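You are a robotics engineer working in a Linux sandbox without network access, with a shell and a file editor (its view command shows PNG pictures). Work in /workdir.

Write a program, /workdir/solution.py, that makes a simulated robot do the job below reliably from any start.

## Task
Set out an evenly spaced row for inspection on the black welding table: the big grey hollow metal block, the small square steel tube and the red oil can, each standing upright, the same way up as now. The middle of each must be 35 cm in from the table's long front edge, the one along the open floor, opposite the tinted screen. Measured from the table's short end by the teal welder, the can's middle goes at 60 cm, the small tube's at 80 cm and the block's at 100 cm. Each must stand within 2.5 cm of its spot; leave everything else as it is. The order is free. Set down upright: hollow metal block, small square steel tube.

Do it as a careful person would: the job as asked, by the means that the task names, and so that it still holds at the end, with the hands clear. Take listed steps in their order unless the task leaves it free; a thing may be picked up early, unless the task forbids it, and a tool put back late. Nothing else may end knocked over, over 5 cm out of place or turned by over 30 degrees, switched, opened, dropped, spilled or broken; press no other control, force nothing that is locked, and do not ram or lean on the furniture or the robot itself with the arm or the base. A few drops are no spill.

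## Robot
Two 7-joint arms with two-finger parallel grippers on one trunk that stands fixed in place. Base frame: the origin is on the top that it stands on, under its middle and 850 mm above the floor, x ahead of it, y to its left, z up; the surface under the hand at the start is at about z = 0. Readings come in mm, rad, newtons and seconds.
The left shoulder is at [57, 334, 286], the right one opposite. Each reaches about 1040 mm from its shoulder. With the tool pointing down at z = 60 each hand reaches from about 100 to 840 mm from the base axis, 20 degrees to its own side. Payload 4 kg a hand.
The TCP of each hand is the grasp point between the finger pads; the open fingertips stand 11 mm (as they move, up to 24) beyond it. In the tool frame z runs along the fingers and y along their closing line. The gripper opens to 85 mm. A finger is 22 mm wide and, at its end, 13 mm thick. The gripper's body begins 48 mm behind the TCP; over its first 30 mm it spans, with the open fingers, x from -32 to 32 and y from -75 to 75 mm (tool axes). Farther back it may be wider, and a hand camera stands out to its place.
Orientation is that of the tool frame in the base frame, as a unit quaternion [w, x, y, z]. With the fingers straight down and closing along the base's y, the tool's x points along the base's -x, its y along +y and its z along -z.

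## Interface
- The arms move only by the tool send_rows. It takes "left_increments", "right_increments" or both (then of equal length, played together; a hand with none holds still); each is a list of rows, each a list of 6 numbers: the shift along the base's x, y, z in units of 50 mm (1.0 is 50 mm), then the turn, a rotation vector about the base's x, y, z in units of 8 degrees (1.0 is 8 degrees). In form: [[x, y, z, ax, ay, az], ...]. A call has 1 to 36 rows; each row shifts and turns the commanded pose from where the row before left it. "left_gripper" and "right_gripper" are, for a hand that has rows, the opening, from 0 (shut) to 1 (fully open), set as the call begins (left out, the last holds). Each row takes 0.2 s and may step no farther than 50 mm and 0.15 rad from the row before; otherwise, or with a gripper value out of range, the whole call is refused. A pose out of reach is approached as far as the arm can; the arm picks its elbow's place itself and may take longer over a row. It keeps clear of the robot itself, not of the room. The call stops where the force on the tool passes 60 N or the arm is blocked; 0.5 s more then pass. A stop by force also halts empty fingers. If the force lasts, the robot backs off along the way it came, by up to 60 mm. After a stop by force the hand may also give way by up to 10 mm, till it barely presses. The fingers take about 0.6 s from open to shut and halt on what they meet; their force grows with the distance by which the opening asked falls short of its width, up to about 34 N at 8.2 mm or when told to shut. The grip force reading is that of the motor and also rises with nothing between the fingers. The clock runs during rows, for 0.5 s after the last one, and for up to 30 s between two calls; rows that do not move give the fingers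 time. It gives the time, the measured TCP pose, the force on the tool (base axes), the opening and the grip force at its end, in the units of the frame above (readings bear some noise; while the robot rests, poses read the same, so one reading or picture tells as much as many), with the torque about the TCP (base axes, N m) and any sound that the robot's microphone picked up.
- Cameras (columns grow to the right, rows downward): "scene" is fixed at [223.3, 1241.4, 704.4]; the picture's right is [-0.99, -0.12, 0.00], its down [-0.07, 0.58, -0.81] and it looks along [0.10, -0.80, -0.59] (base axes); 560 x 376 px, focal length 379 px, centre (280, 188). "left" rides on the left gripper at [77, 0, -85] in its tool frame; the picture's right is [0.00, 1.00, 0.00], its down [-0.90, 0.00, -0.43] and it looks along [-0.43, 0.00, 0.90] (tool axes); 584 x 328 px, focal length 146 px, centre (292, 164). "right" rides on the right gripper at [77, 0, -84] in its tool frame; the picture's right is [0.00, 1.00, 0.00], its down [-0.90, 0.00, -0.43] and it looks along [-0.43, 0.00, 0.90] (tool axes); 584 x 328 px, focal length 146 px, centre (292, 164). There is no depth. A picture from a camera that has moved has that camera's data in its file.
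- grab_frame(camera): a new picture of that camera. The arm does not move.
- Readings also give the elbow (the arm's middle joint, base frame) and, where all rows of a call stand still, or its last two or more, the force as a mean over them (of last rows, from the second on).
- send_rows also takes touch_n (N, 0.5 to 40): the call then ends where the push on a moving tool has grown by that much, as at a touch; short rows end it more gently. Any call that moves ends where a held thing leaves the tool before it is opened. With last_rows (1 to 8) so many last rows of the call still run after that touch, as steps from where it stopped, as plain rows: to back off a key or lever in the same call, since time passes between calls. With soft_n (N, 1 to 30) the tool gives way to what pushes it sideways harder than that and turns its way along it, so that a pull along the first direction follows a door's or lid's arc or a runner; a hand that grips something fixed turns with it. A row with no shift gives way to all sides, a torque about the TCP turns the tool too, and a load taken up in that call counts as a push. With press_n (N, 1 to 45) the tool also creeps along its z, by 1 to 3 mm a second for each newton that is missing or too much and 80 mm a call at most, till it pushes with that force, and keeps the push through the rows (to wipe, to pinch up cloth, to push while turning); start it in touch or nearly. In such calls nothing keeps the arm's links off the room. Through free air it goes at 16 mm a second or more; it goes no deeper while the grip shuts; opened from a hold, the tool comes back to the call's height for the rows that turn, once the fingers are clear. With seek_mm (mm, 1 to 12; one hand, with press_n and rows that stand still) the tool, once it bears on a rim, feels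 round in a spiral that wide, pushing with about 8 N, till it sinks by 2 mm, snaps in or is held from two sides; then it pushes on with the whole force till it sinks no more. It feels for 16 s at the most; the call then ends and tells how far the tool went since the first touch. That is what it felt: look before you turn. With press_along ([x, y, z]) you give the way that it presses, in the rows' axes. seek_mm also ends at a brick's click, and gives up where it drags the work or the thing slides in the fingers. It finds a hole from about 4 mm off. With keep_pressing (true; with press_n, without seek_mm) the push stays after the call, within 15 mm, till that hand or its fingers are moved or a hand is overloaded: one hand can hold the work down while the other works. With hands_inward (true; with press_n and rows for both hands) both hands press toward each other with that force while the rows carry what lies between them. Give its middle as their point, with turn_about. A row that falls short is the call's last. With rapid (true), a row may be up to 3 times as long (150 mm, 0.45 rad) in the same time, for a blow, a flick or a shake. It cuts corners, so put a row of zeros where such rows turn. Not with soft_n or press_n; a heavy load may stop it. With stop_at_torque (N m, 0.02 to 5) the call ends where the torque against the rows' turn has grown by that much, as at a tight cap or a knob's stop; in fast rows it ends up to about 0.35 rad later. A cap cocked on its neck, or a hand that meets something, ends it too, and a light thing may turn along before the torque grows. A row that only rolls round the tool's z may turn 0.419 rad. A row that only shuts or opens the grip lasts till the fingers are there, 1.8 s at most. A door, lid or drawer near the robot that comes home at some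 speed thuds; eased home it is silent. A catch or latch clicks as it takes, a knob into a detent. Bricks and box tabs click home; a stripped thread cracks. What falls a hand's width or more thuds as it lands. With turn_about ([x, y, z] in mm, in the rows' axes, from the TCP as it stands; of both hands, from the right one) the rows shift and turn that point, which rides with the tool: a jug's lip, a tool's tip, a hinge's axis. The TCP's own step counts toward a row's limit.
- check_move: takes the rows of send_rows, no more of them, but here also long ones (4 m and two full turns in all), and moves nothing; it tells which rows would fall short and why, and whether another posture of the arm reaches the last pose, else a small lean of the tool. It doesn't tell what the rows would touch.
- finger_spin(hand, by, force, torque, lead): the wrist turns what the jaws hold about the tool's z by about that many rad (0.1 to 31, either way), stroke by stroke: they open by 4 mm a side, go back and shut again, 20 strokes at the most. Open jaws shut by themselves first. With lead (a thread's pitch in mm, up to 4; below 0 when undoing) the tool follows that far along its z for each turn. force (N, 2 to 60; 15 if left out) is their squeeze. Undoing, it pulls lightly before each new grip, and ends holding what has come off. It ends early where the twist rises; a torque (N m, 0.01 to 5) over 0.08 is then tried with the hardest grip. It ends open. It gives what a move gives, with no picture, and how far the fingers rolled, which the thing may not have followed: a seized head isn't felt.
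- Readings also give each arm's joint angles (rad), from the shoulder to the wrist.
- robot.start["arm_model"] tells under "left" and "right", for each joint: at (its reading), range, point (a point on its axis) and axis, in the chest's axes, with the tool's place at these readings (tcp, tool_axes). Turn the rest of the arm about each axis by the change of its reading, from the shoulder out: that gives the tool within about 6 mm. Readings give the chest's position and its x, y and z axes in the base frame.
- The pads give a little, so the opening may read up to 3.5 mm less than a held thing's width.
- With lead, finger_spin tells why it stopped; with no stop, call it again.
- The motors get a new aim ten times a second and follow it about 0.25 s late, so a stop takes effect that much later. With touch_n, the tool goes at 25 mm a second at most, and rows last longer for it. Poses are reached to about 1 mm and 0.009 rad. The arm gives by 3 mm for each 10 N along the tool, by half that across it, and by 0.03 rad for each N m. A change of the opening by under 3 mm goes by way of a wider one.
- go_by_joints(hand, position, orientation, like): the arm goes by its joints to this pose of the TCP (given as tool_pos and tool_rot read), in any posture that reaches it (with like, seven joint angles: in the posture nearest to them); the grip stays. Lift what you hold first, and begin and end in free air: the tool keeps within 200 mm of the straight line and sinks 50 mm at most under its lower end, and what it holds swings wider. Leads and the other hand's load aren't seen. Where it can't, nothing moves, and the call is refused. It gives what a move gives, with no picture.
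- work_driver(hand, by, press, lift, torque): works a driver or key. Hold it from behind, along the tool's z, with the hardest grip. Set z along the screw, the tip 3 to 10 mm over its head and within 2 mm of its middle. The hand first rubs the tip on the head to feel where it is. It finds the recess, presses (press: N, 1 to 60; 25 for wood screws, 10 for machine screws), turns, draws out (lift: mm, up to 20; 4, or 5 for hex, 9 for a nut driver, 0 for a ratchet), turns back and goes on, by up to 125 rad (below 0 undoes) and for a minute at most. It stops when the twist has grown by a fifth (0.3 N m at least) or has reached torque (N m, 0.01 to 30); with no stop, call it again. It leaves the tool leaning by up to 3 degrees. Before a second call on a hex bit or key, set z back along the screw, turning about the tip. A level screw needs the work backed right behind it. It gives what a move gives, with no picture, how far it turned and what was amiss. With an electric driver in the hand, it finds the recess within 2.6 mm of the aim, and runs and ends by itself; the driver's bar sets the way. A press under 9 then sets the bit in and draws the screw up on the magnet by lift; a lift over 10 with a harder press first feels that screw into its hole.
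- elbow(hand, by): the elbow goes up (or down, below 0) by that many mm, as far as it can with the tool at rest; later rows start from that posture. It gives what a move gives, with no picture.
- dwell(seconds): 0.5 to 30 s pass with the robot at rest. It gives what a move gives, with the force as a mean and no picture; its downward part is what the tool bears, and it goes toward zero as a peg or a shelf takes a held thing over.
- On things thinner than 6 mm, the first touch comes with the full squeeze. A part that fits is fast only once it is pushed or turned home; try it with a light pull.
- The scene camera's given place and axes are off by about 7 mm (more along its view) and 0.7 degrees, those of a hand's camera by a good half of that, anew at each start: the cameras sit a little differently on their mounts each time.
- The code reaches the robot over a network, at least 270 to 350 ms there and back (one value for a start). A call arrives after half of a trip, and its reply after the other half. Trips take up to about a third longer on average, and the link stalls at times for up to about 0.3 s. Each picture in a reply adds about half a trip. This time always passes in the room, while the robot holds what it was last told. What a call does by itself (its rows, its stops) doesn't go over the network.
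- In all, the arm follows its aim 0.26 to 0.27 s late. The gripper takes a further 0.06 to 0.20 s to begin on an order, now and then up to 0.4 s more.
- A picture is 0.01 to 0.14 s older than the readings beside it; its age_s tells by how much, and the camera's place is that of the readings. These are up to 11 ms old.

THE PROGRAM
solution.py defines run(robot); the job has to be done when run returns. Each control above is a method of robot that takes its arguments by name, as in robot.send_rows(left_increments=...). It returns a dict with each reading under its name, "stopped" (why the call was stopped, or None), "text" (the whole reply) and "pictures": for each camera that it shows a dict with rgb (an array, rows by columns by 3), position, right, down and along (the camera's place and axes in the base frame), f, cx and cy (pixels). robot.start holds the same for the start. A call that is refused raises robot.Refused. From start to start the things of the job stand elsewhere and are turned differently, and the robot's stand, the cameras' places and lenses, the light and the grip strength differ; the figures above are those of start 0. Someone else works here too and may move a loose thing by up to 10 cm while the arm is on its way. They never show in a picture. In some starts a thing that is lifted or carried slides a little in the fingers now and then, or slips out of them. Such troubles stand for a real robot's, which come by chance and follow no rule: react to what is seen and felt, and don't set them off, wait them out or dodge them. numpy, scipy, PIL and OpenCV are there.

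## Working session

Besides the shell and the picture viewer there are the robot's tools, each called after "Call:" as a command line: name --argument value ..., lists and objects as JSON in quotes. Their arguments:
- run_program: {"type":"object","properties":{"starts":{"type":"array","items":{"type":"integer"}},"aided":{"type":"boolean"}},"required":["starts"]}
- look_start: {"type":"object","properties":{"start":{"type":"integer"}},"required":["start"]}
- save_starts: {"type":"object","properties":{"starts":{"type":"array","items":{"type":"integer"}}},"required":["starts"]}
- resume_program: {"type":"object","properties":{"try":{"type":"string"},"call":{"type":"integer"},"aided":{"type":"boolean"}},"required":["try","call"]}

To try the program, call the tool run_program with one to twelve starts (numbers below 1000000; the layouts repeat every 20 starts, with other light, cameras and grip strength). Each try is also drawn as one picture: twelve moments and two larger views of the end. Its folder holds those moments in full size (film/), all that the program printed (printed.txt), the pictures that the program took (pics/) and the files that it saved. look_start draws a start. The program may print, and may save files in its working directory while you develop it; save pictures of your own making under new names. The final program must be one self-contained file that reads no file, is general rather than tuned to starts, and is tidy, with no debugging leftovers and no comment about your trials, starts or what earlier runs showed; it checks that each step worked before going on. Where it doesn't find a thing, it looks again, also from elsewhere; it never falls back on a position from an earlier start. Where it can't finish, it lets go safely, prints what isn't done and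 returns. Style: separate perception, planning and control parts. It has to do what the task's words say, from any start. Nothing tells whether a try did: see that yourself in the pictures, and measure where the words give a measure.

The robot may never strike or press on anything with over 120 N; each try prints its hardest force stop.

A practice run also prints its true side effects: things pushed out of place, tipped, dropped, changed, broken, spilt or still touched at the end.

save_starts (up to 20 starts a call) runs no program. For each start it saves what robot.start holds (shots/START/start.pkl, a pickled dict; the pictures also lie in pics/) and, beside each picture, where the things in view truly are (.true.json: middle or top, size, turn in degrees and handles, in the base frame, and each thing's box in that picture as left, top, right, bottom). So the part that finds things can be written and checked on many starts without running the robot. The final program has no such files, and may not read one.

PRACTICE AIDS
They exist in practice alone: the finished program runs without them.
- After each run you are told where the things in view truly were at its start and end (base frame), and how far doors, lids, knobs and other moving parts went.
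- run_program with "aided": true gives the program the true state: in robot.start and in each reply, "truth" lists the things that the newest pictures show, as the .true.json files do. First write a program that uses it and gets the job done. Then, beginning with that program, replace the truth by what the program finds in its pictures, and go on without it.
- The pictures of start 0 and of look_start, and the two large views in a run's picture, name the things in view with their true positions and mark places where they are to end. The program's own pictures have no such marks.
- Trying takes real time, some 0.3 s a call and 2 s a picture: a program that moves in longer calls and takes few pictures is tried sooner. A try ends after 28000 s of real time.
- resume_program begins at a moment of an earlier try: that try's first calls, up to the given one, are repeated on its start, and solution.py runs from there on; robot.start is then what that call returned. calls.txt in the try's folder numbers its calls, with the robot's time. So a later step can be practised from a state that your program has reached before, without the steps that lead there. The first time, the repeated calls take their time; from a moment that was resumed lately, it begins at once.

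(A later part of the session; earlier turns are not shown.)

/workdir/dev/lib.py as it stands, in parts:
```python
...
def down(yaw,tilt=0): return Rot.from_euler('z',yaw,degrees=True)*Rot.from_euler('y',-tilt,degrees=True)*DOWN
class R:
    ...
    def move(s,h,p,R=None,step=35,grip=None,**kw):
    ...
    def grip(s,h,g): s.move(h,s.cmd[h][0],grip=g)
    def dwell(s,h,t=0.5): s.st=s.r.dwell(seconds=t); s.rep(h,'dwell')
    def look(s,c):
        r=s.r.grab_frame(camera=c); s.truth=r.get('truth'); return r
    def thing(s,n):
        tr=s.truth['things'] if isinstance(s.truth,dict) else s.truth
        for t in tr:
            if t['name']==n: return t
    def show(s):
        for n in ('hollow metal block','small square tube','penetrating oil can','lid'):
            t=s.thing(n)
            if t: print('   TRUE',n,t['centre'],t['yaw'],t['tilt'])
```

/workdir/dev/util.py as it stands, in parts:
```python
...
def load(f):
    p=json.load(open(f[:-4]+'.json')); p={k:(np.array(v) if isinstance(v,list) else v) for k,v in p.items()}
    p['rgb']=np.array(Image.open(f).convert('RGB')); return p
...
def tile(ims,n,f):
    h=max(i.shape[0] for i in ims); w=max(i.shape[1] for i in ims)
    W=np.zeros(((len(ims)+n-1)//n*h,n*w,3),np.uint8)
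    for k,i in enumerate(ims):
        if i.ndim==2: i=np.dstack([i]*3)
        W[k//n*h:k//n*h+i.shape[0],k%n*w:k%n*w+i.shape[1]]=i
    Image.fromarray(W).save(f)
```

```bash
cd /workdir; cut -c1-210 runs/004_start0/printed.txt | grep -v -E "^(left_|right_|time_s)" | awk '!seen[$0]++' | head -75; ls runs/004_start0/pics/*.png | xargs -n1 basename | tr '\n' ' '
```

```text
<class 'list'>
 right -> [ 400. -450.  330.] err [-1.7 -1.3  0.7] 0.19 None F [-0.8, -0.4, -0.4] T [0.03, -0.04, 0.01] op 85.0 0.1 q [-0.501, 0.127, -0.178, 1.648, 0.026, 1.367, 2.412] 2.9
dwell right -> [ 400. -450.  330.] err [-1.5 -0.8  0.6] 0.3 None F [-0.5, 0.4, 0.1] T [0.01, 0.02, -0.04] op 85.0 0.1 q [-0.499, 0.127, -0.18, 1.648, 0.028, 1.365, 2.412] 4.3
 left -> [330. 100. 300.] err [-1.6 -0.4  0.6] 0.26 None F [-0.1, 0.0, -0.2] T [0.03, -0.02, -0.02] op 85.4 0.1 q [-0.223, 0.326, -1.22, 1.719, 0.321, 1.321, 2.079] 6.6
dwell left -> [330. 100. 300.] err [-1.1 -0.1  0.4] 0.0 None F [-0.1, 0.7, -0.7] T [0.01, 0.01, -0.03] op 85.4 0.1 q [-0.229, 0.328, -1.223, 1.719, 0.319, 1.319, 2.084] 7.9
dwell left -> [330. 100. 300.] err [-1.1 -0.1  0.5] 0.0 None F [0.0, -0.4, -0.4] T [-0.01, 0.01, 0.0] op 85.4 0.1 q [-0.229, 0.328, -1.223, 1.719, 0.319, 1.319, 2.084] 9.3
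   TRUE hollow metal block [542.0, 241.0, 56.0] -90.0 0
   TRUE small square tube [313.0, 58.0, 30.0] 159.0 0
   TRUE penetrating oil can [330.0, -110.0, 81.0] -90.0 0
   TRUE lid [330.0, -110.0, 153.0] -90.0 0
 left -> [ 330. -110.  260.] err [ 0.2 -1.4  0.5] 0.11 None F [-0.1, 1.2, 0.5] T [0.01, 0.02, -0.05] op 85.4 0.1 q [0.541, 0.709, -0.949, 1.267, 0.564, 1.438, 1.702] 12.2
dwell left -> [ 330. -110.  260.] err [ 0.  -1.7  1.2] 0.0 None F [-0.3, 0.1, 0.3] T [0.0, -0.02, 0.04] op 85.4 0.1 q [0.541, 0.707, -0.949, 1.267, 0.562, 1.436, 1.702] 13.6
 left -> [ 330. -110.  205.] err [ 1.1 -0.7 -0.3] 0.11 None F [0.5, -0.4, 0.1] T [-0.02, 0.0, 0.0] op 85.4 0.1 q [0.534, 0.756, -0.918, 1.381, 0.602, 1.299, 1.662] 15.6
dwell left -> [ 330. -110.  205.] err [ 1.  -0.8  0. ] 0.0 None F [0.5, -0.8, -0.9] T [-0.03, 0.0, -0.02] op 85.4 0.1 q [0.534, 0.754, -0.92, 1.381, 0.602, 1.297, 1.662] 17.0
 left -> [ 330. -110.  110.] err [-0.2 -0.2 18.9] 0.11 stopped in row 3 (left hand): the force on the tool changed by as much as was asked; the commanded pose now lies on the row's line, as far along as the too
 left -> [ 330. -110.  133.] err [0.3 0.1 0.4] 0.11 None F [0.1, 0.0, -0.4] T [0.04, 0.03, 0.0] op 85.4 0.0 q [0.548, 0.831, -0.862, 1.492, 0.668, 1.131, 1.602] 24.0
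 left -> [ 330. -110.  133.] err [ 0.1 -0.2  1.5] 0.16 None F [-0.5, 0.8, 2.2] T [-0.02, 0.02, -0.01] op 76.8 28.6 q [0.55, 0.829, -0.862, 1.489, 0.667, 1.134, 1.602] 25.8
dwell left -> [ 330. -110.  133.] err [ 0.1 -0.2  1.5] 0.16 None F [0.0, 1.3, 2.3] T [0.0, -0.04, 0.01] op 76.8 28.5 q [0.55, 0.829, -0.862, 1.489, 0.667, 1.134, 1.602] 27.2
 left -> [ 330. -110.  189.] err [-0.4  0.5  1.6] 0.11 None F [0.3, -0.1, -2.4] T [-0.04, 0.01, -0.02] op 74.1 27.1 q [0.538, 0.763, -0.902, 1.412, 0.607, 1.258, 1.651] 30.5
dwell left -> [ 330. -110.  189.] err [-0.4  0.5  1.6] 0.11 None F [0.0, 0.7, -2.5] T [0.02, 0.0, -0.01] op 74.1 26.7 q [0.538, 0.763, -0.902, 1.412, 0.607, 1.257, 1.651] 31.9
   TRUE penetrating oil can [329.0, -110.0, 134.0] -90.0 0
   TRUE lid [330.0, -110.0, 206.0] -90.0 0
 left -> [ 220. -220.  189.] err [-1.5 -0.8  2. ] 0.49 None F [-0.5, 0.2, -3.2] T [-0.01, 0.0, 0.01] op 72.8 30.9 q [0.908, 0.859, -0.841, 1.175, 0.618, 1.351, 1.45] 36.0
dwell left -> [ 220. -220.  189.] err [-1.5 -0.8  1.9] 0.16 None F [-0.4, -0.3, -2.5] T [0.0, 0.0, 0.0] op 72.8 30.5 q [0.915, 0.864, -0.84, 1.162, 0.618, 1.365, 1.454] 37.3
   TRUE penetrating oil can [219.0, -221.0, 134.0] -90.0 0
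   TRUE lid [219.0, -221.0, 206.0] -90.0 0
 left -> [ 220. -220.  141.] err [-0.8  0.6  1.1] 0.2 None F [0.1, 0.5, -2.9] T [-0.01, 0.0, 0.0] op 72.8 30.0 q [0.909, 0.911, -0.812, 1.243, 0.649, 1.251, 1.422] 39.6
 left -> [ 220. -220.  124.] err [-0.9  0.9 14.3] 0.16 stopped in row 1 (left hand): the force on the tool changed by as much as was asked; the commanded pose now lies on the row's line, as far along as the too
dwell left -> [ 219. -219.  138.] err [-0.1 -0.1  0. ] 0.11 None F [0.2, -0.3, -2.9] T [0.02, 0.0, -0.02] op 72.1 29.4 q [0.909, 0.915, -0.808, 1.248, 0.651, 1.243, 1.419] 42.4
 left -> [ 219. -219.  138.] err [ 1.1 -0.1  0.3] 0.11 None F [-0.3, -0.1, -0.1] T [0.01, -0.01, 0.01] op 85.1 0.0 q [0.908, 0.915, -0.808, 1.248, 0.651, 1.244, 1.421] 43.6
 left -> [ 220. -220.  280.] err [ 2.1 -0.9  0.4] 0.34 None F [-0.3, -0.7, -1.1] T [0.02, -0.02, 0.01] op 85.1 0.2 q [0.946, 0.796, -0.846, 0.967, 0.564, 1.578, 1.531] 45.5
   TRUE penetrating oil can [219.0, -219.0, 81.0] -90.0 0
   TRUE lid [219.0, -219.0, 153.0] -90.0 0
 left -> [330.  50. 280.] err [ 0.7  0.6 -0.1] 0.47 None F [-0.3, -0.6, -0.9] T [-0.04, 0.01, -0.01] op 85.1 0.1 q [0.033, 0.401, -1.07, 1.672, 0.365, 1.283, 1.965] 48.7
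 left -> [313.  58. 140.] err [ 0.5 -0.6  0.3] 0.15 None F [-0.7, 0.8, -0.2] T [0.0, -0.07, -0.02] op 85.1 0.1 q [0.358, 0.457, -0.623, 1.986, 0.365, 0.808, 0.75] 52.1
dwell left -> [313.  58. 140.] err [ 0.8 -0.6  0.6] 0.41 None F [0.3, 0.4, -0.5] T [-0.02, 0.0, -0.01] op 85.1 0.1 q [0.354, 0.456, -0.625, 1.988, 0.363, 0.806, 0.756] 53.5
 left -> [313.  58.  85.] err [ 1.7  0.3 -0.4] 0.22 None F [0.0, 0.0, -0.7] T [0.01, 0.02, 0.02] op 85.1 0.1 q [0.426, 0.564, -0.536, 2.053, 0.468, 0.644, 0.665] 55.3
dwell left -> [313.  58.  85.] err [2.  0.1 0.1] 0.32 None F [-0.1, -1.2, 0.5] T [-0.01, -0.02, -0.02] op 85.1 0.0 q [0.426, 0.56, -0.536, 2.054, 0.469, 0.642, 0.665] 56.6
 left -> [313.  58.  35.] err [ 1.3 -0.6 -1.4] 0.32 None F [0.1, 0.1, -0.2] T [0.0, -0.02, 0.0] op 85.1 0.1 q [0.508, 0.668, -0.428, 2.091, 0.567, 0.494, 0.578] 59.0
 left -> [313.  58.  35.] err [ 1.1 -0.4 -1.5] 0.3 None F [0.0, 0.2, 1.2] T [-0.01, -0.02, -0.04] op 0.0 27.8 q [0.511, 0.667, -0.424, 2.093, 0.571, 0.49, 0.574] 60.9
dwell left -> [313.  58.  35.] err [ 1.1 -0.4 -1.5] 0.3 None F [-0.1, -0.1, 0.4] T [-0.03, 0.0, 0.01] op 0.0 27.5 q [0.511, 0.667, -0.424, 2.093, 0.571, 0.49, 0.574] 62.2
 left -> [313.  58.  90.] err [ 0.6 -0.1  0.7] 0.39 None F [-0.8, 0.2, -0.7] T [-0.01, -0.01, 0.01] op 0.0 27.5 q [0.421, 0.55, -0.546, 2.051, 0.461, 0.656, 0.668] 64.4
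dwell left -> [313.  58.  90.] err [ 1.  -0.3  0.5] 0.3 None F [-0.5, 0.8, -0.5] T [0.01, -0.01, 0.02] op 0.0 27.1 q [0.419, 0.552, -0.546, 2.049, 0.461, 0.658, 0.67] 65.8
   TRUE small square tube [223.0, 106.0, 20.0] -25.0 90
 left -> [220. -20.  90.] err [ 0.2 -0.5 -0.3] 0.25 None F [-0.6, 0.0, 0.3] T [0.0, 0.0, 0.03] op 0.0 27.4 q [0.766, 0.569, -0.525, 2.007, 0.449, 0.677, 0.363] 68.6
dwell left -> [220. -20.  90.] err [ 0.2 -0.5 -0.3] 0.3 None F [0.2, 0.6, -0.8] T [-0.01, -0.01, 0.01] op 0.0 27.9 q [0.763, 0.569, -0.525, 2.009, 0.449, 0.675, 0.365] 70.0
 left -> [220. -20.  45.] err [ 0.4 -1.5 -0.2] 0.22 None F [0.4, -1.0, 0.3] T [0.01, -0.04, -0.01] op 0.0 27.6 q [0.826, 0.66, -0.443, 2.04, 0.527, 0.552, 0.297] 72.0
 left -> [220. -20.  28.] err [-0.2 -1.3 -0.6] 0.22 None F [-0.6, 0.0, -0.3] T [-0.01, 0.03, 0.0] op 0.0 27.6 q [0.853, 0.695, -0.407, 2.053, 0.557, 0.499, 0.269] 73.5
dwell left -> [220. -20.  28.] err [ 0.  -1.3 -0.1] 0.3 None F [-0.3, -0.4, 0.5] T [-0.01, -0.04, -0.02] op 0.0 27.4 q [0.853, 0.693, -0.407, 2.053, 0.557, 0.499, 0.269] 74.9
 left -> [220. -20.  28.] err [ 0.  -1.3 -0.3] 0.3 None F [-0.4, -0.8, 0.3] T [0.01, 0.0, 0.0] op 85.2 0.1 q [0.853, 0.693, -0.407, 2.053, 0.557, 0.499, 0.269] 76.6
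 left -> [220. -20. 250.] err [1.5 0.7 2. ] 0.39 None F [0.7, -0.4, -0.4] T [0.02, 0.02, -0.01] op 85.2 0.0 q [0.604, 0.309, -0.689, 1.756, 0.215, 1.147, 0.583] 78.9
 left -> [520. 240. 250.] err [0.5 0.4 0.5] 0.62 None F [0.1, -0.7, -0.2] T [0.01, 0.0, -0.04] op 85.2 0.0 q [-0.079, 0.457, -0.407, 1.494, 0.185, 1.22, 1.225] 83.5
 left -> [542. 241. 200.] err [1.7 0.4 0.2] 0.47 None F [-0.1, 0.1, -1.1] T [-0.01, 0.02, 0.01] op 85.2 0.0 q [-0.063, 0.557, -0.384, 1.503, 0.22, 1.121, 1.213] 86.0
dwell left -> [542. 241. 200.] err [1.6 0.2 0.1] 0.47 None F [-0.3, -0.7, 0.2] T [0.01, -0.01, -0.02] op 85.2 0.0 q [-0.063, 0.557, -0.384, 1.503, 0.22, 1.121, 1.211] 87.4
 left -> [542. 241. 200.] err [1.  0.  0.8] 0.41 None F [0.4, -0.3, -0.3] T [0.01, 0.01, -0.02] op 85.2 0.0 q [0.188, 0.525, 0.009, 1.506, 0.002, 1.115, -0.183] 91.5
dwell left -> [542. 241. 200.] err [1.1 0.3 0.6] 0.43 None F [-0.4, -0.1, 0.2] T [0.02, -0.01, 0.02] op 85.2 0.0 q [0.187, 0.525, 0.007, 1.506, 0.003, 1.115, -0.18] 92.8
 left -> [542. 241. 130.] err [0.6 0.9 0. ] 0.13 None F [-0.1, -0.1, -0.7] T [-0.02, 0.0, 0.0] op 85.2 0.0 q [0.15, 0.78, -0.005, 1.309, -0.037, 1.311, -0.14] 94.9
dwell left -> [542. 241. 130.] err [-0.3  0.8  0.3] 0.21 None F [0.4, -0.1, -0.3] T [-0.03, -0.02, 0.02] op 85.2 0.1 q [0.152, 0.777, -0.005, 1.314, -0.037, 1.306, -0.14] 96.3
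 left -> [542. 241.  80.] err [ 0.4  0.6 -1. ] 0.13 None F [-0.4, -0.7, 0.6] T [-0.03, -0.02, 0.0] op 85.2 0.1 q [0.152, 0.848, -0.005, 1.358, -0.038, 1.194, -0.134] 99.7
 left -> [542. 241.  80.] err [ 0.6  0.4 -0.2] 0.18 None F [-1.3, -0.5, 0.5] T [-0.28, -0.24, 0.01] op 80.0 33.5 q [0.15, 0.846, -0.005, 1.354, -0.038, 1.196, -0.134] 101.7
dwell left -> [542. 241.  80.] err [ 0.6  0.  -0.2] 0.13 None F [0.6, -0.1, 0.8] T [-0.09, 0.24, 0.1] op 80.0 33.9 q [0.152, 0.848, -0.005, 1.354, -0.038, 1.197, -0.134] 103.1
   TRUE hollow metal block [543.0, 241.0, 56.0] -90.0 0
 left -> [542. 241. 130.] err [1.4 0.3 0.9] 0.21 None F [0.4, 0.3, -10.1] T [0.02, 0.0, -0.02] op 80.0 33.5 q [0.152, 0.78, -0.005, 1.306, -0.037, 1.312, -0.14] 105.3
dwell left -> [542. 241. 130.] err [1.3 0.4 0.6] 0.21 None F [-0.4, 0.1, -8.5] T [0.01, -0.01, 0.02] op 80.0 34.0 q [0.152, 0.78, -0.005, 1.306, -0.037, 1.311, -0.14] 106.7
   TRUE hollow metal block [543.0, 241.0, 107.0] -90.0 0
 left -> [220. 180. 130.] err [ 2.6 -0.5  0.6] 0.16 None F [-0.5, 1.0, -9.6] T [0.04, 0.03, -0.01] op 80.0 33.5 q [0.52, 0.316, -0.276, 2.231, 0.096, 0.873, -0.117] 111.5
dwell left -> [220. 180. 130.] err [2.3 0.2 0.6] 0.17 None F [0.1, 0.2, -8.7] T [0.01, -0.03, -0.03] op 80.0 34.1 q [0.522, 0.314, -0.276, 2.234, 0.099, 0.871, -0.119] 112.9
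   TRUE hollow metal block [222.0, 180.0, 107.0] -133.0 0
 left -> [220. 180.  82.] err [ 5.4 -0.2 16. ] 2.99 None F [1.6, 10.8, 36.9] T [-1.87, 0.35, -0.02] op 85.5 33.2 q [0.475, 0.384, -0.281, 2.295, 0.106, 0.707, -0.08] 115.6
 left -> [220. 180.  62.] err [ 5.8 -0.2 36.9] 4.35 stopped in row 1 (left hand): the force on the tool changed by as much as was asked; the commanded pose now lies on the row's line, as far along as the tool g
dwell left -> [226. 180.  99.] err [-0.5  0.2 -0.1] 0.38 None F [-1.1, 0.4, 4.2] T [-0.7, 0.16, -0.1] op 82.9 32.4 q [0.44, 0.374, -0.297, 2.307, 0.089, 0.691, -0.042] 118.3
 left -> [226. 180.  99.] err [-0.8  0.   1.6] 0.38 None F [0.6, -0.1, -0.3] T [0.01, 0.01, -0.02] op 85.2 0.0 q [0.433, 0.37, -0.302, 2.307, 0.086, 0.695, -0.033] 120.4
 left -> [220. 180. 130.] err [-1.2  0.4 -2.4] 0.95 None F [-0.5, 0.0, 0.8] T [0.0, 0.02, 0.02] op 85.2 0.1 q [0.445, 0.288, -0.316, 2.281, 0.065, 0.805, -0.045] 121.9
 left -> [220. 180. 250.] err [-1.4  1.8 -2.9] 1.11 None F [0.4, -0.7, -0.2] T [-0.01, 0.03, -0.01] op 85.2 0.1 q [0.386, 0.042, -0.328, 2.056, -0.021, 1.267, 0.051] 123.5
   TRUE hollow metal block [228.0, 178.0, 48.0] -131.0 0
000_left.png 000_right.png 000_scene.png 007_left.png 011_left.png 014_left.png 017_left.png 018_right.png 023_left.png 024_right.png 027_left.png 028_right.png 032_left.png 040_left.png 042_left.png 046_left.png 049_left.png 054_left.png 058_left.png 062_left.png 069_left.png 072_left.png 075_left.png 079_left.png 082_left.png 085_left.png 088_left.png 092_left.png 096_left.png 104_left.png 
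```

```bash
cd /workdir; python3 - <<'E'
import sys; sys.path.insert(0,'/workdir/dev')
from util import *
ims=[load(f'/workdir/runs/004_start0/pics/{n}.png')['rgb'] for n in ['011_left','014_left','017_left','023_left','024_right','032_left','042_left','046_left','049_left','054_left','058_left','075_left','082_left','088_left','096_left']]
tile(ims,3,'/workdir/dev/a.png')
E
```

```text
(no output)
```

View /workdir/dev/a.png

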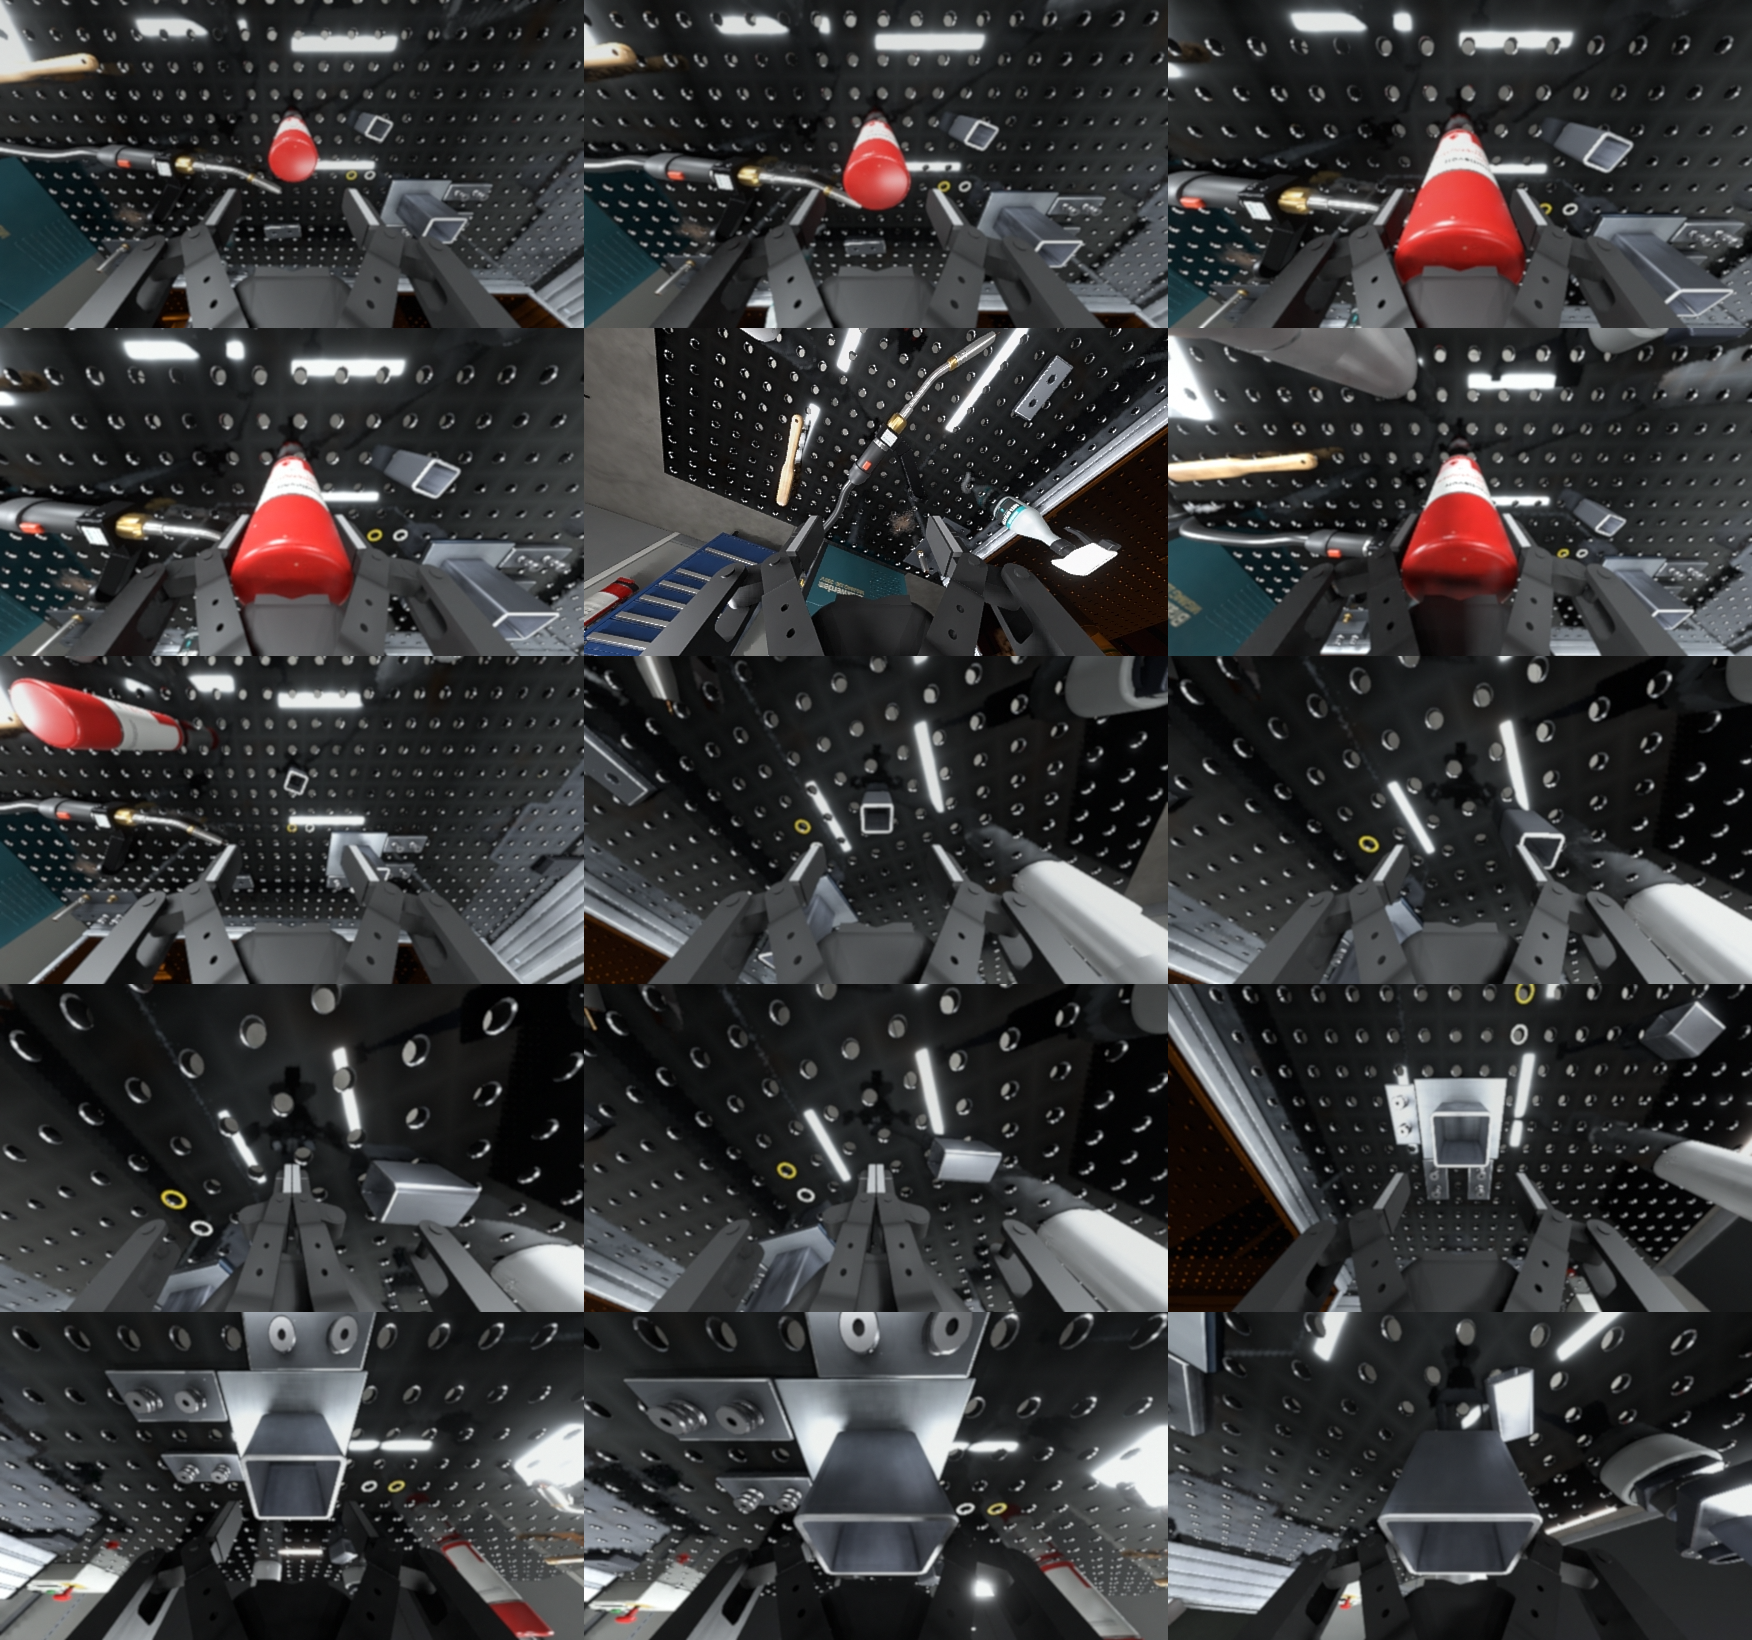

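```bash
cd /workdir
cat dev/lib.py > solution.py; cat >> solution.py <<'E'
def run(robot):
    r=R(robot); L='left'
    r.move('right',[400,-450,330],down(-60))
    r.move(L,[330,-110,260],down(0)); r.look(L)
    c=r.thing('penetrating oil can')['centre']
    for z in (140,147):
        r.move(L,[c[0],c[1],z],step=15); r.grip(L,0); r.move(L,[c[0],c[1],z+40],step=15); r.dwell(L); r.look(L); r.show()
        r.move(L,[c[0],c[1],z],step=15); r.grip(L,1); r.look(L);  c=r.thing('penetrating oil can')['centre']
    r.move(L,[c[0],c[1],260])
    # side grasp
    for yaw in (-90,-110):
      print(robot.check_move(left_increments=[[0,1,0,0,0,0]])['text'])
    r.move(L,[c[0],c[1]+20,260],down(-70+0,0))
    r.move(L,[c[0],c[1]+100,260],down(-90,75),step=20); r.look(L); r.look('scene')
    r.move(L,[c[0],c[1]+100,125],step=20); r.look(L); r.show()
    r.move(L,[c[0],c[1],100],step=15); r.look(L); r.grip(L,0); r.look(L); r.look('scene')
    r.move(L,[c[0],c[1],150],step=15); r.dwell(L); r.look(L); r.show()
    r.move(L,[220,-220,150],step=15); r.dwell(L); r.look(L); r.show()
    r.move(L,[220,-220,101],step=15); r.dwell(L)
    # pull at lid with the right
    r.move(L,[330,-150,150],step=15); r.move(L,[330,-150,101],step=15)
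    r.move('right',[330,-150,300],down(-60)); r.move('right',[330,-150,165],step=15,touch_n=5); r.grip('right',0); r.dwell('right')
    for k in range(1,9):
        r.move('right',[330,-150,165+2*k]); r.dwell('right')
    r.look(L); r.show()
E
```

```text
(no output)
```

Call:
run_program --starts '[3]' --aided true

```text
start 3: the program ran to its end; ended at 94 s after 64 calls; force stops 8, the hardest at 76 N; side effects: oil/cap is still touched; picture: runs/005_start3/film.png
truly, at the start (base frame, mm): hollow metal block middle [543.0, 241.0, 56.0], turned -90.0 degrees; welding table middle top [250.0, 360.0, 0.0], turned -90.0 degrees; small square tube middle [353.0, -20.0, 30.0], turned 149.0 degrees; penetrating oil can middle [330.0, -110.0, 81.0], turned -90.0 degrees; welding table tool side top [520.0, -440.0, 0.0], turned -90.0 degrees; lid middle [330.0, -110.0, 153.0], turned -90.0 degrees; gas nozzle middle [463.0, -178.0, 27.0], turned -30.0 degrees; steel base plate middle [544.0, 242.0, 4.0], turned -90.0 degrees; knurled fixture pin middle [500.0, 350.0, 9.0], turned -19.0 degrees; knurled fixture pin middle [650.0, 200.0, 9.0], turned 55.0 degrees; flat fixture stop middle [657.0, -142.0, 6.0], turned -84.0 degrees; knurled fixture pin middle [650.0, 250.0, 9.0], turned -16.0 degrees; flat fixture stop middle [650.0, 227.0, 6.0], turned -90.0 degrees; knurled fixture pin middle [600.0, 350.0, 9.0], turned 18.0 degrees; flat fixture stop middle [500.0, 377.0, 6.0], turned -90.0 degrees; knurled fixture pin middle [500.0, 400.0, 9.0], turned -90.0 degrees
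truly, at the end (base frame, mm): hollow metal block middle [543.0, 241.0, 56.0], turned -90.0 degrees; welding table middle top [250.0, 360.0, 0.0], turned -90.0 degrees; small square tube middle [353.0, -20.0, 30.0], turned 149.0 degrees; penetrating oil can middle [332.0, -147.0, 81.0], turned -89.0 degrees; welding table tool side top [520.0, -440.0, 0.0], turned -90.0 degrees; lid middle [333.0, -147.0, 153.0], turned -89.0 degrees; gas nozzle middle [463.0, -178.0, 27.0], turned -30.0 degrees; welding torch middle [499.0, -383.0, 27.0], turned -30.0 degrees; torch trigger middle [389.0, -485.0, 53.0], slid to -0.0 (shut 0.0, open 3.0); flat fixture stop middle [657.0, -142.0, 6.0], turned -84.0 degrees
truly, parts that move: torch trigger slides from 0 (shut) to 3 (open) mm: -0 at the start, -0 to -0 on the way, -0 at the end
act_force: [-0.3, 0.0, 0.1]
left_ft_torque: [0.13, 0.03, 0.0]
left_opening: 65.5
left_grip_force: 40.3
left_joint angles: [0.988, 0.96, 0.579, 2.272, 0.962, -1.712, 2.857]
left_elbow: [256.7, 43.6, 525.4]
right_tool_pos: [333.6, -144.6, 200.2]
right_tool_rot: [0.028, 0.495, 0.868, 0.025]
right_
dwell right -> [ 334. -145.  200.] err [-0.2 -0.1  0. ] 0.0 None F [-1.9, -0.7, 7.8] T [0.0, 0.12, -0.05] op 0.0 30.7 q [-0.178, 0.267, -0.96, 2.065, 0.335, 0.883, 1.14] 88.2
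 right -> [ 330. -150.  179.] err [ 3.   5.2 21.2] 0.93 stopped in row 1 (right hand): the force on the tool passed its limit at 62 N (the readings are from after the stop); the commanded pose is now the measured one F [-0.7, -1.9, 8.4] T [0.0, 0.08, 0.02] op 0.0 22.1 q [-0.187, 0.253, -0.963, 2.08, 0.332, 0.862, 1.145] 89.5
time_s: 89.5
left_tool_pos: [333.1, -145.7, 166.0]
left_tool_rot: [0.431, 0.552, 0.562, -0.44]
left_contact_force: [-1.2, 0.2, 1.0]
left_ft_torque: [-0.03, -0.02, 0.0]
left_opening: 65.5
left_grip_force: 40.7
left_joint angles: [0.988, 0.96, 0.579, 2.272, 0.962, -1.712, 2.859]
left_elbow: [252.5, 41.6, 525.1]
right_tool_pos: [333.0, -144.8, 200.2]
right_tool_rot: [0.032, 0.494, 0.868, 0.032]
right
dwell right -> [ 333. -145.  200.] err [ 0.   0.  -0.1] 0.0 None F [-1.3, -1.3, 8.2] T [-0.01, 0.07, -0.04] op 0.0 21.9 q [-0.188, 0.253, -0.962, 2.08, 0.332, 0.862, 1.145] 90.8
 right -> [ 330. -150.  181.] err [ 2.2  4.8 18.6] 0.87 stopped in row 1 (right hand): the force on the tool passed its limit at 60 N (the readings are from after the stop); the commanded pose is now the measured one F [-2.0, -0.3, 8.2] T [-0.02, 0.1, -0.02] op 0.0 22.1 q [-0.204, 0.237, -0.969, 2.098, 0.323, 0.836, 1.157] 92.4
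time_s: 92.4
left_tool_pos: [332.7, -146.1, 165.7]
left_tool_rot: [0.432, 0.553, 0.561, -0.439]
left_contact_force: [-1.3, 0.4, 0.2]
left_ft_torque: [-0.02, -0.02, 0.03]
left_opening: 65.5
left_grip_force: 41.1
left_joint angles: [0.99, 0.96, 0.579, 2.274, 0.958, -1.712, 2.862]
left_elbow: [254.4, 45.3, 525.1]
right_tool_pos: [332.2, -145.2, 199.6]
right_tool_rot: [0.035, 0.494, 0.868, 0.039]
righ
dwell right -> [ 332. -145.  200.] err [ 0.  -0.2  0. ] 0.19 None F [-1.3, -1.3, 8.9] T [-0.03, 0.04, -0.05] op 0.0 22.4 q [-0.204, 0.237, -0.969, 2.096, 0.323, 0.838, 1.159] 93.7
   TRUE hollow metal block [543.0, 241.0, 56.0] -90.0 0
   TRUE small square tube [353.0, -20.0, 30.0] 149.0 0
   TRUE penetrating oil can [332.0, -147.0, 81.0] -89.0 1
   TRUE lid [333.0, -147.0, 153.0] -89.0 1
```

```bash
cd /workdir; d=$(ls -d runs/*_start3 | tail -1); cut -c1-190 $d/printed.txt | grep -v -E "^(left_|right_|time_s|dwell right)|hollow|square" | head -42;  python3 - $d <<'E'
import sys; sys.path.insert(0,'/workdir/dev')
from util import *
fs=sorted(glob.glob(sys.argv[1]+'/pics/*.png'))[3:]
ims=[load(f)['rgb'] for f in fs]
tile([ims[i] for i in (1,3,5,7,9,10)],3,'/workdir/dev/a.png')
E
```

```text
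 right -> [ 400. -450.  330.] err [-0.2  0.8  0.5] 0.25 None F [-0.1, -0.2, 0.4] T [0.02, -0.03, -0.01] op 85.1 0.1 q [-0.941, 0.176, -0.716, 1.634, 0.12, 1.372, 2.302] 2.5
 left -> [ 330. -110.  260.] err [ 0.6 -2.3  2. ] 0.23 None F [0.1, 0.2, -0.1] T [0.02, 0.0, 0.0] op 85.2 0.1 q [0.579, 0.677, -0.855, 1.26, 0.499, 1.421, 1.747] 5.6
 left -> [ 330. -110.  140.] err [-0.7 -0.9 -0.4] 0.0 None F [0.7, -0.3, 0.0] T [0.05, 0.06, 0.0] op 85.2 0.0 q [0.586, 0.792, -0.784, 1.484, 0.595, 1.115, 1.655] 8.4
 left -> [ 330. -110.  140.] err [-0.7 -1.4  1.1] 0.26 None F [-0.6, 0.4, 2.2] T [0.04, -0.03, 0.0] op 69.4 39.0 q [0.59, 0.791, -0.784, 1.48, 0.595, 1.119, 1.653] 10.4
 left -> [ 330. -110.  180.] err [-0.5 -0.6 -0.5] 0.28 None F [-0.5, -0.3, -3.3] T [0.0, -0.01, 0.0] op 67.2 39.3 q [0.578, 0.747, -0.812, 1.426, 0.557, 1.21, 1.689] 12.3
dwell left -> [ 330. -110.  180.] err [-0.5 -0.6 -0.5] 0.28 None F [0.6, -0.2, -3.1] T [-0.01, -0.01, -0.01] op 67.2 39.0 q [0.578, 0.747, -0.812, 1.426, 0.557, 1.21, 1.689] 13.6
   TRUE penetrating oil can [330.0, -110.0, 118.0] -90.0 1
   TRUE lid [331.0, -111.0, 190.0] -90.0 1
 left -> [ 330. -110.  140.] err [-0.3 -1.5  3. ] 0.51 None F [-0.6, 0.7, 1.4] T [0.02, -0.1, 0.07] op 67.2 39.4 q [0.592, 0.787, -0.782, 1.478, 0.595, 1.122, 1.655] 15.5
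 left -> [ 330. -110.  140.] err [-0.3 -1.7  3.2] 0.51 None F [-0.4, 1.3, -0.2] T [-0.01, -0.02, -0.05] op 85.3 0.1 q [0.593, 0.787, -0.78, 1.477, 0.595, 1.124, 1.655] 17.2
 left -> [ 330. -111.  147.] err [-0.5 -0.4  1.8] 0.34 None F [0.3, 0.9, -0.5] T [0.04, -0.06, -0.01] op 85.3 0.1 q [0.579, 0.782, -0.792, 1.471, 0.581, 1.133, 1.669] 18.7
 left -> [ 330. -111.  147.] err [-0.4  0.   1.7] 0.32 None F [0.1, 0.2, 0.1] T [0.02, 0.01, -0.01] op 66.0 40.3 q [0.579, 0.782, -0.792, 1.473, 0.581, 1.131, 1.669] 20.7
 left -> [ 330. -111.  187.] err [ 0.1 -0.9  0.5] 0.23 None F [0.0, 1.1, -2.8] T [0.0, 0.03, 0.0] op 66.0 40.8 q [0.579, 0.74, -0.813, 1.407, 0.548, 1.232, 1.698] 22.1
dwell left -> [ 330. -111.  187.] err [ 0.2 -1.2  0.3] 0.23 None F [-0.5, 0.2, -3.7] T [0.0, 0.03, -0.03] op 66.0 40.6 q [0.579, 0.74, -0.813, 1.407, 0.548, 1.23, 1.698] 23.4
   TRUE penetrating oil can [331.0, -114.0, 90.0] -90.0 2
   TRUE lid [331.0, -112.0, 162.0] -90.0 2
 left -> [ 330. -111.  147.] err [ 1.3 -5.3 16. ] 0.83 None F [-0.3, -1.3, 22.1] T [0.09, 0.05, 0.02] op 66.0 40.3 q [0.586, 0.764, -0.796, 1.449, 0.576, 1.155, 1.674] 25.3
 left -> [ 330. -111.  147.] err [ 1.4 -5.2 16.2] 0.74 None F [0.0, -0.7, 0.6] T [-0.02, -0.02, 0.01] op 85.1 0.0 q [0.586, 0.764, -0.796, 1.447, 0.576, 1.157, 1.676] 27.2
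 left -> [ 331. -116.  260.] err [-1.2 -2.9  0.7] 0.2 None F [-0.2, -0.4, -0.1] T [0.01, -0.01, -0.01] op 85.1 0.1 q [0.599, 0.682, -0.84, 1.248, 0.496, 1.415, 1.751] 29.4
every row is in reach
every row is in reach
 left -> [331. -96. 260.] err [-0.4 -0.3 -0.3] 0.17 None F [-0.2, 0.3, -0.7] T [-0.01, 0.01, 0.04] op 85.1 0.0 q [0.438, 0.756, -1.14, 1.323, 0.677, 1.468, 2.838] 32.9
 left -> [331. -16. 260.] err [-0.9  0.4 -0.1] 0.24 None F [-0.3, 0.9, -0.3] T [0.0, -0.01, -0.07] op 85.1 0.1 q [-0.524, 0.819, -1.002, 2.391, 1.4, -0.62, 3.07] 36.4
 left -> [331. -16. 125.] err [-0.1 -0.8 65.7] 0.26 None F [0.0, 0.2, 0.6] T [0.0, 0.0, -0.01] op 85.1 0.1 q [0.815, 1.007, 0.929, 2.447, 1.395, -2.049, 3.063] 40.1
   TRUE penetrating oil can [331.0, -116.0, 81.0] -90.0 0
   TRUE lid [331.0, -116.0, 153.0] -90.0 0
 left -> [ 331. -116.  100.] err [ 0.7 -0.6 65.7] 0.44 None F [-0.1, 0.1, 0.4] T [0.02, -0.01, -0.01] op 85.1 0.1 q [0.929, 0.948, 0.597, 2.325, 1.042, -1.737, 2.927] 42.8
 left -> [ 331. -116.  100.] err [ 0.6 -0.5 65.8] 0.29 None F [-0.4, 0.5, -0.9] T [-0.05, -0.05, 0.02] op 65.5 40.4 q [0.929, 0.948, 0.597, 2.325, 1.042, -1.738, 2.929] 45.2
 left -> [ 331. -116.  150.] err [ 1.6 -0.5 64.7] 0.35 None F [0.3, 0.0, -2.9] T [0.02, 0.02, -0.03] op 65.5 40.1 q [0.965, 0.792, 0.658, 2.332, 1.105, -1.653, 2.817] 47.8
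dwell left -> [ 331. -116.  150.] err [ 1.4 -0.5 64.4] 0.29 None F [-0.8, 0.1, -3.4] T [-0.02, 0.0, 0.01] op 65.5 40.2 q [0.963, 0.792, 0.656, 2.332, 1.103, -1.655, 2.819] 49.1
   TRUE penetrating oil can [332.0, -117.0, 130.0] -90.0 0
   TRUE lid [332.0, -117.0, 202.0] -90.0 0
 left -> [ 220. -220.  150.] err [ 0.4 -1.5 65.1] 0.41 None F [-0.4, -0.8, -3.1] T [0.03, -0.01, 0.04] op 65.5 40.6 q [1.365, 0.744, 0.501, 2.363, 0.644, -1.421, 2.803] 52.6
dwell left -> [ 220. -220.  150.] err [ 0.8 -1.2 65. ] 0.29 None F [-0.4, -0.4, -3.2] T [0.01, 0.02, 0.0] op 65.5 40.3 q [1.363, 0.744, 0.501, 2.363, 0.646, -1.422, 2.803] 53.9
   TRUE penetrating oil can [220.0, -221.0, 130.0] -90.0 0
   TRUE lid [221.0, -221.0, 202.0] -90.0 0
 left -> [ 220. -220.  101.] err [ 0.1 -0.6 64.8] 0.29 None F [0.0, -1.4, -1.9] T [-0.02, -0.02, 0.0] op 65.5 40.9 q [1.347, 0.913, 0.473, 2.358, 0.579, -1.567, 2.861] 56.1
dwell left -> [ 220. -220.  101.] err [-0.3 -0.5 64.7] 0.24 None F [0.0, 0.2, -0.9] T [-0.05, -0.08, 0.01] op 65.5 40.9 q [1.349, 0.915, 0.473, 2.358, 0.578, -1.567, 2.861] 57.4
 left -> [ 330. -150.  150.] err [ 0.5 -1.2 63.8] 0.29 None F [0.0, 0.9, -3.3] T [-0.02, -0.01, -0.01] op 65.5 40.3 q [1.054, 0.801, 0.651, 2.279, 1.012, -1.6, 2.751] 60.2
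 left -> [ 330. -150.  101.] err [ 0.1 -1.  64.8] 0.31 None F [0.3, -0.3, -0.7] T [-0.11, 0.01, 0.0] op 65.5 40.4 q [1.016, 0.941, 0.59, 2.272, 0.951, -1.676, 2.848] 61.9
 right -> [ 330. -150.  300.] err [-0.2 -0.5 -0.5] 0.0 None F [-0.4, 0.5, -0.5] T [0.03, 0.0, 0.01] op 85.1 0.0 q [-0.354, 0.157, -1.063, 1.801, 0.145, 1.265, 1.347] 64.7
 right -> [ 330. -150.  165.] err [ 0.4  0.9 40. ] 0.38 stopped in row 7 (right hand): the force on the tool changed by as much as was asked (hand on the other arm); the commanded pose now l
```

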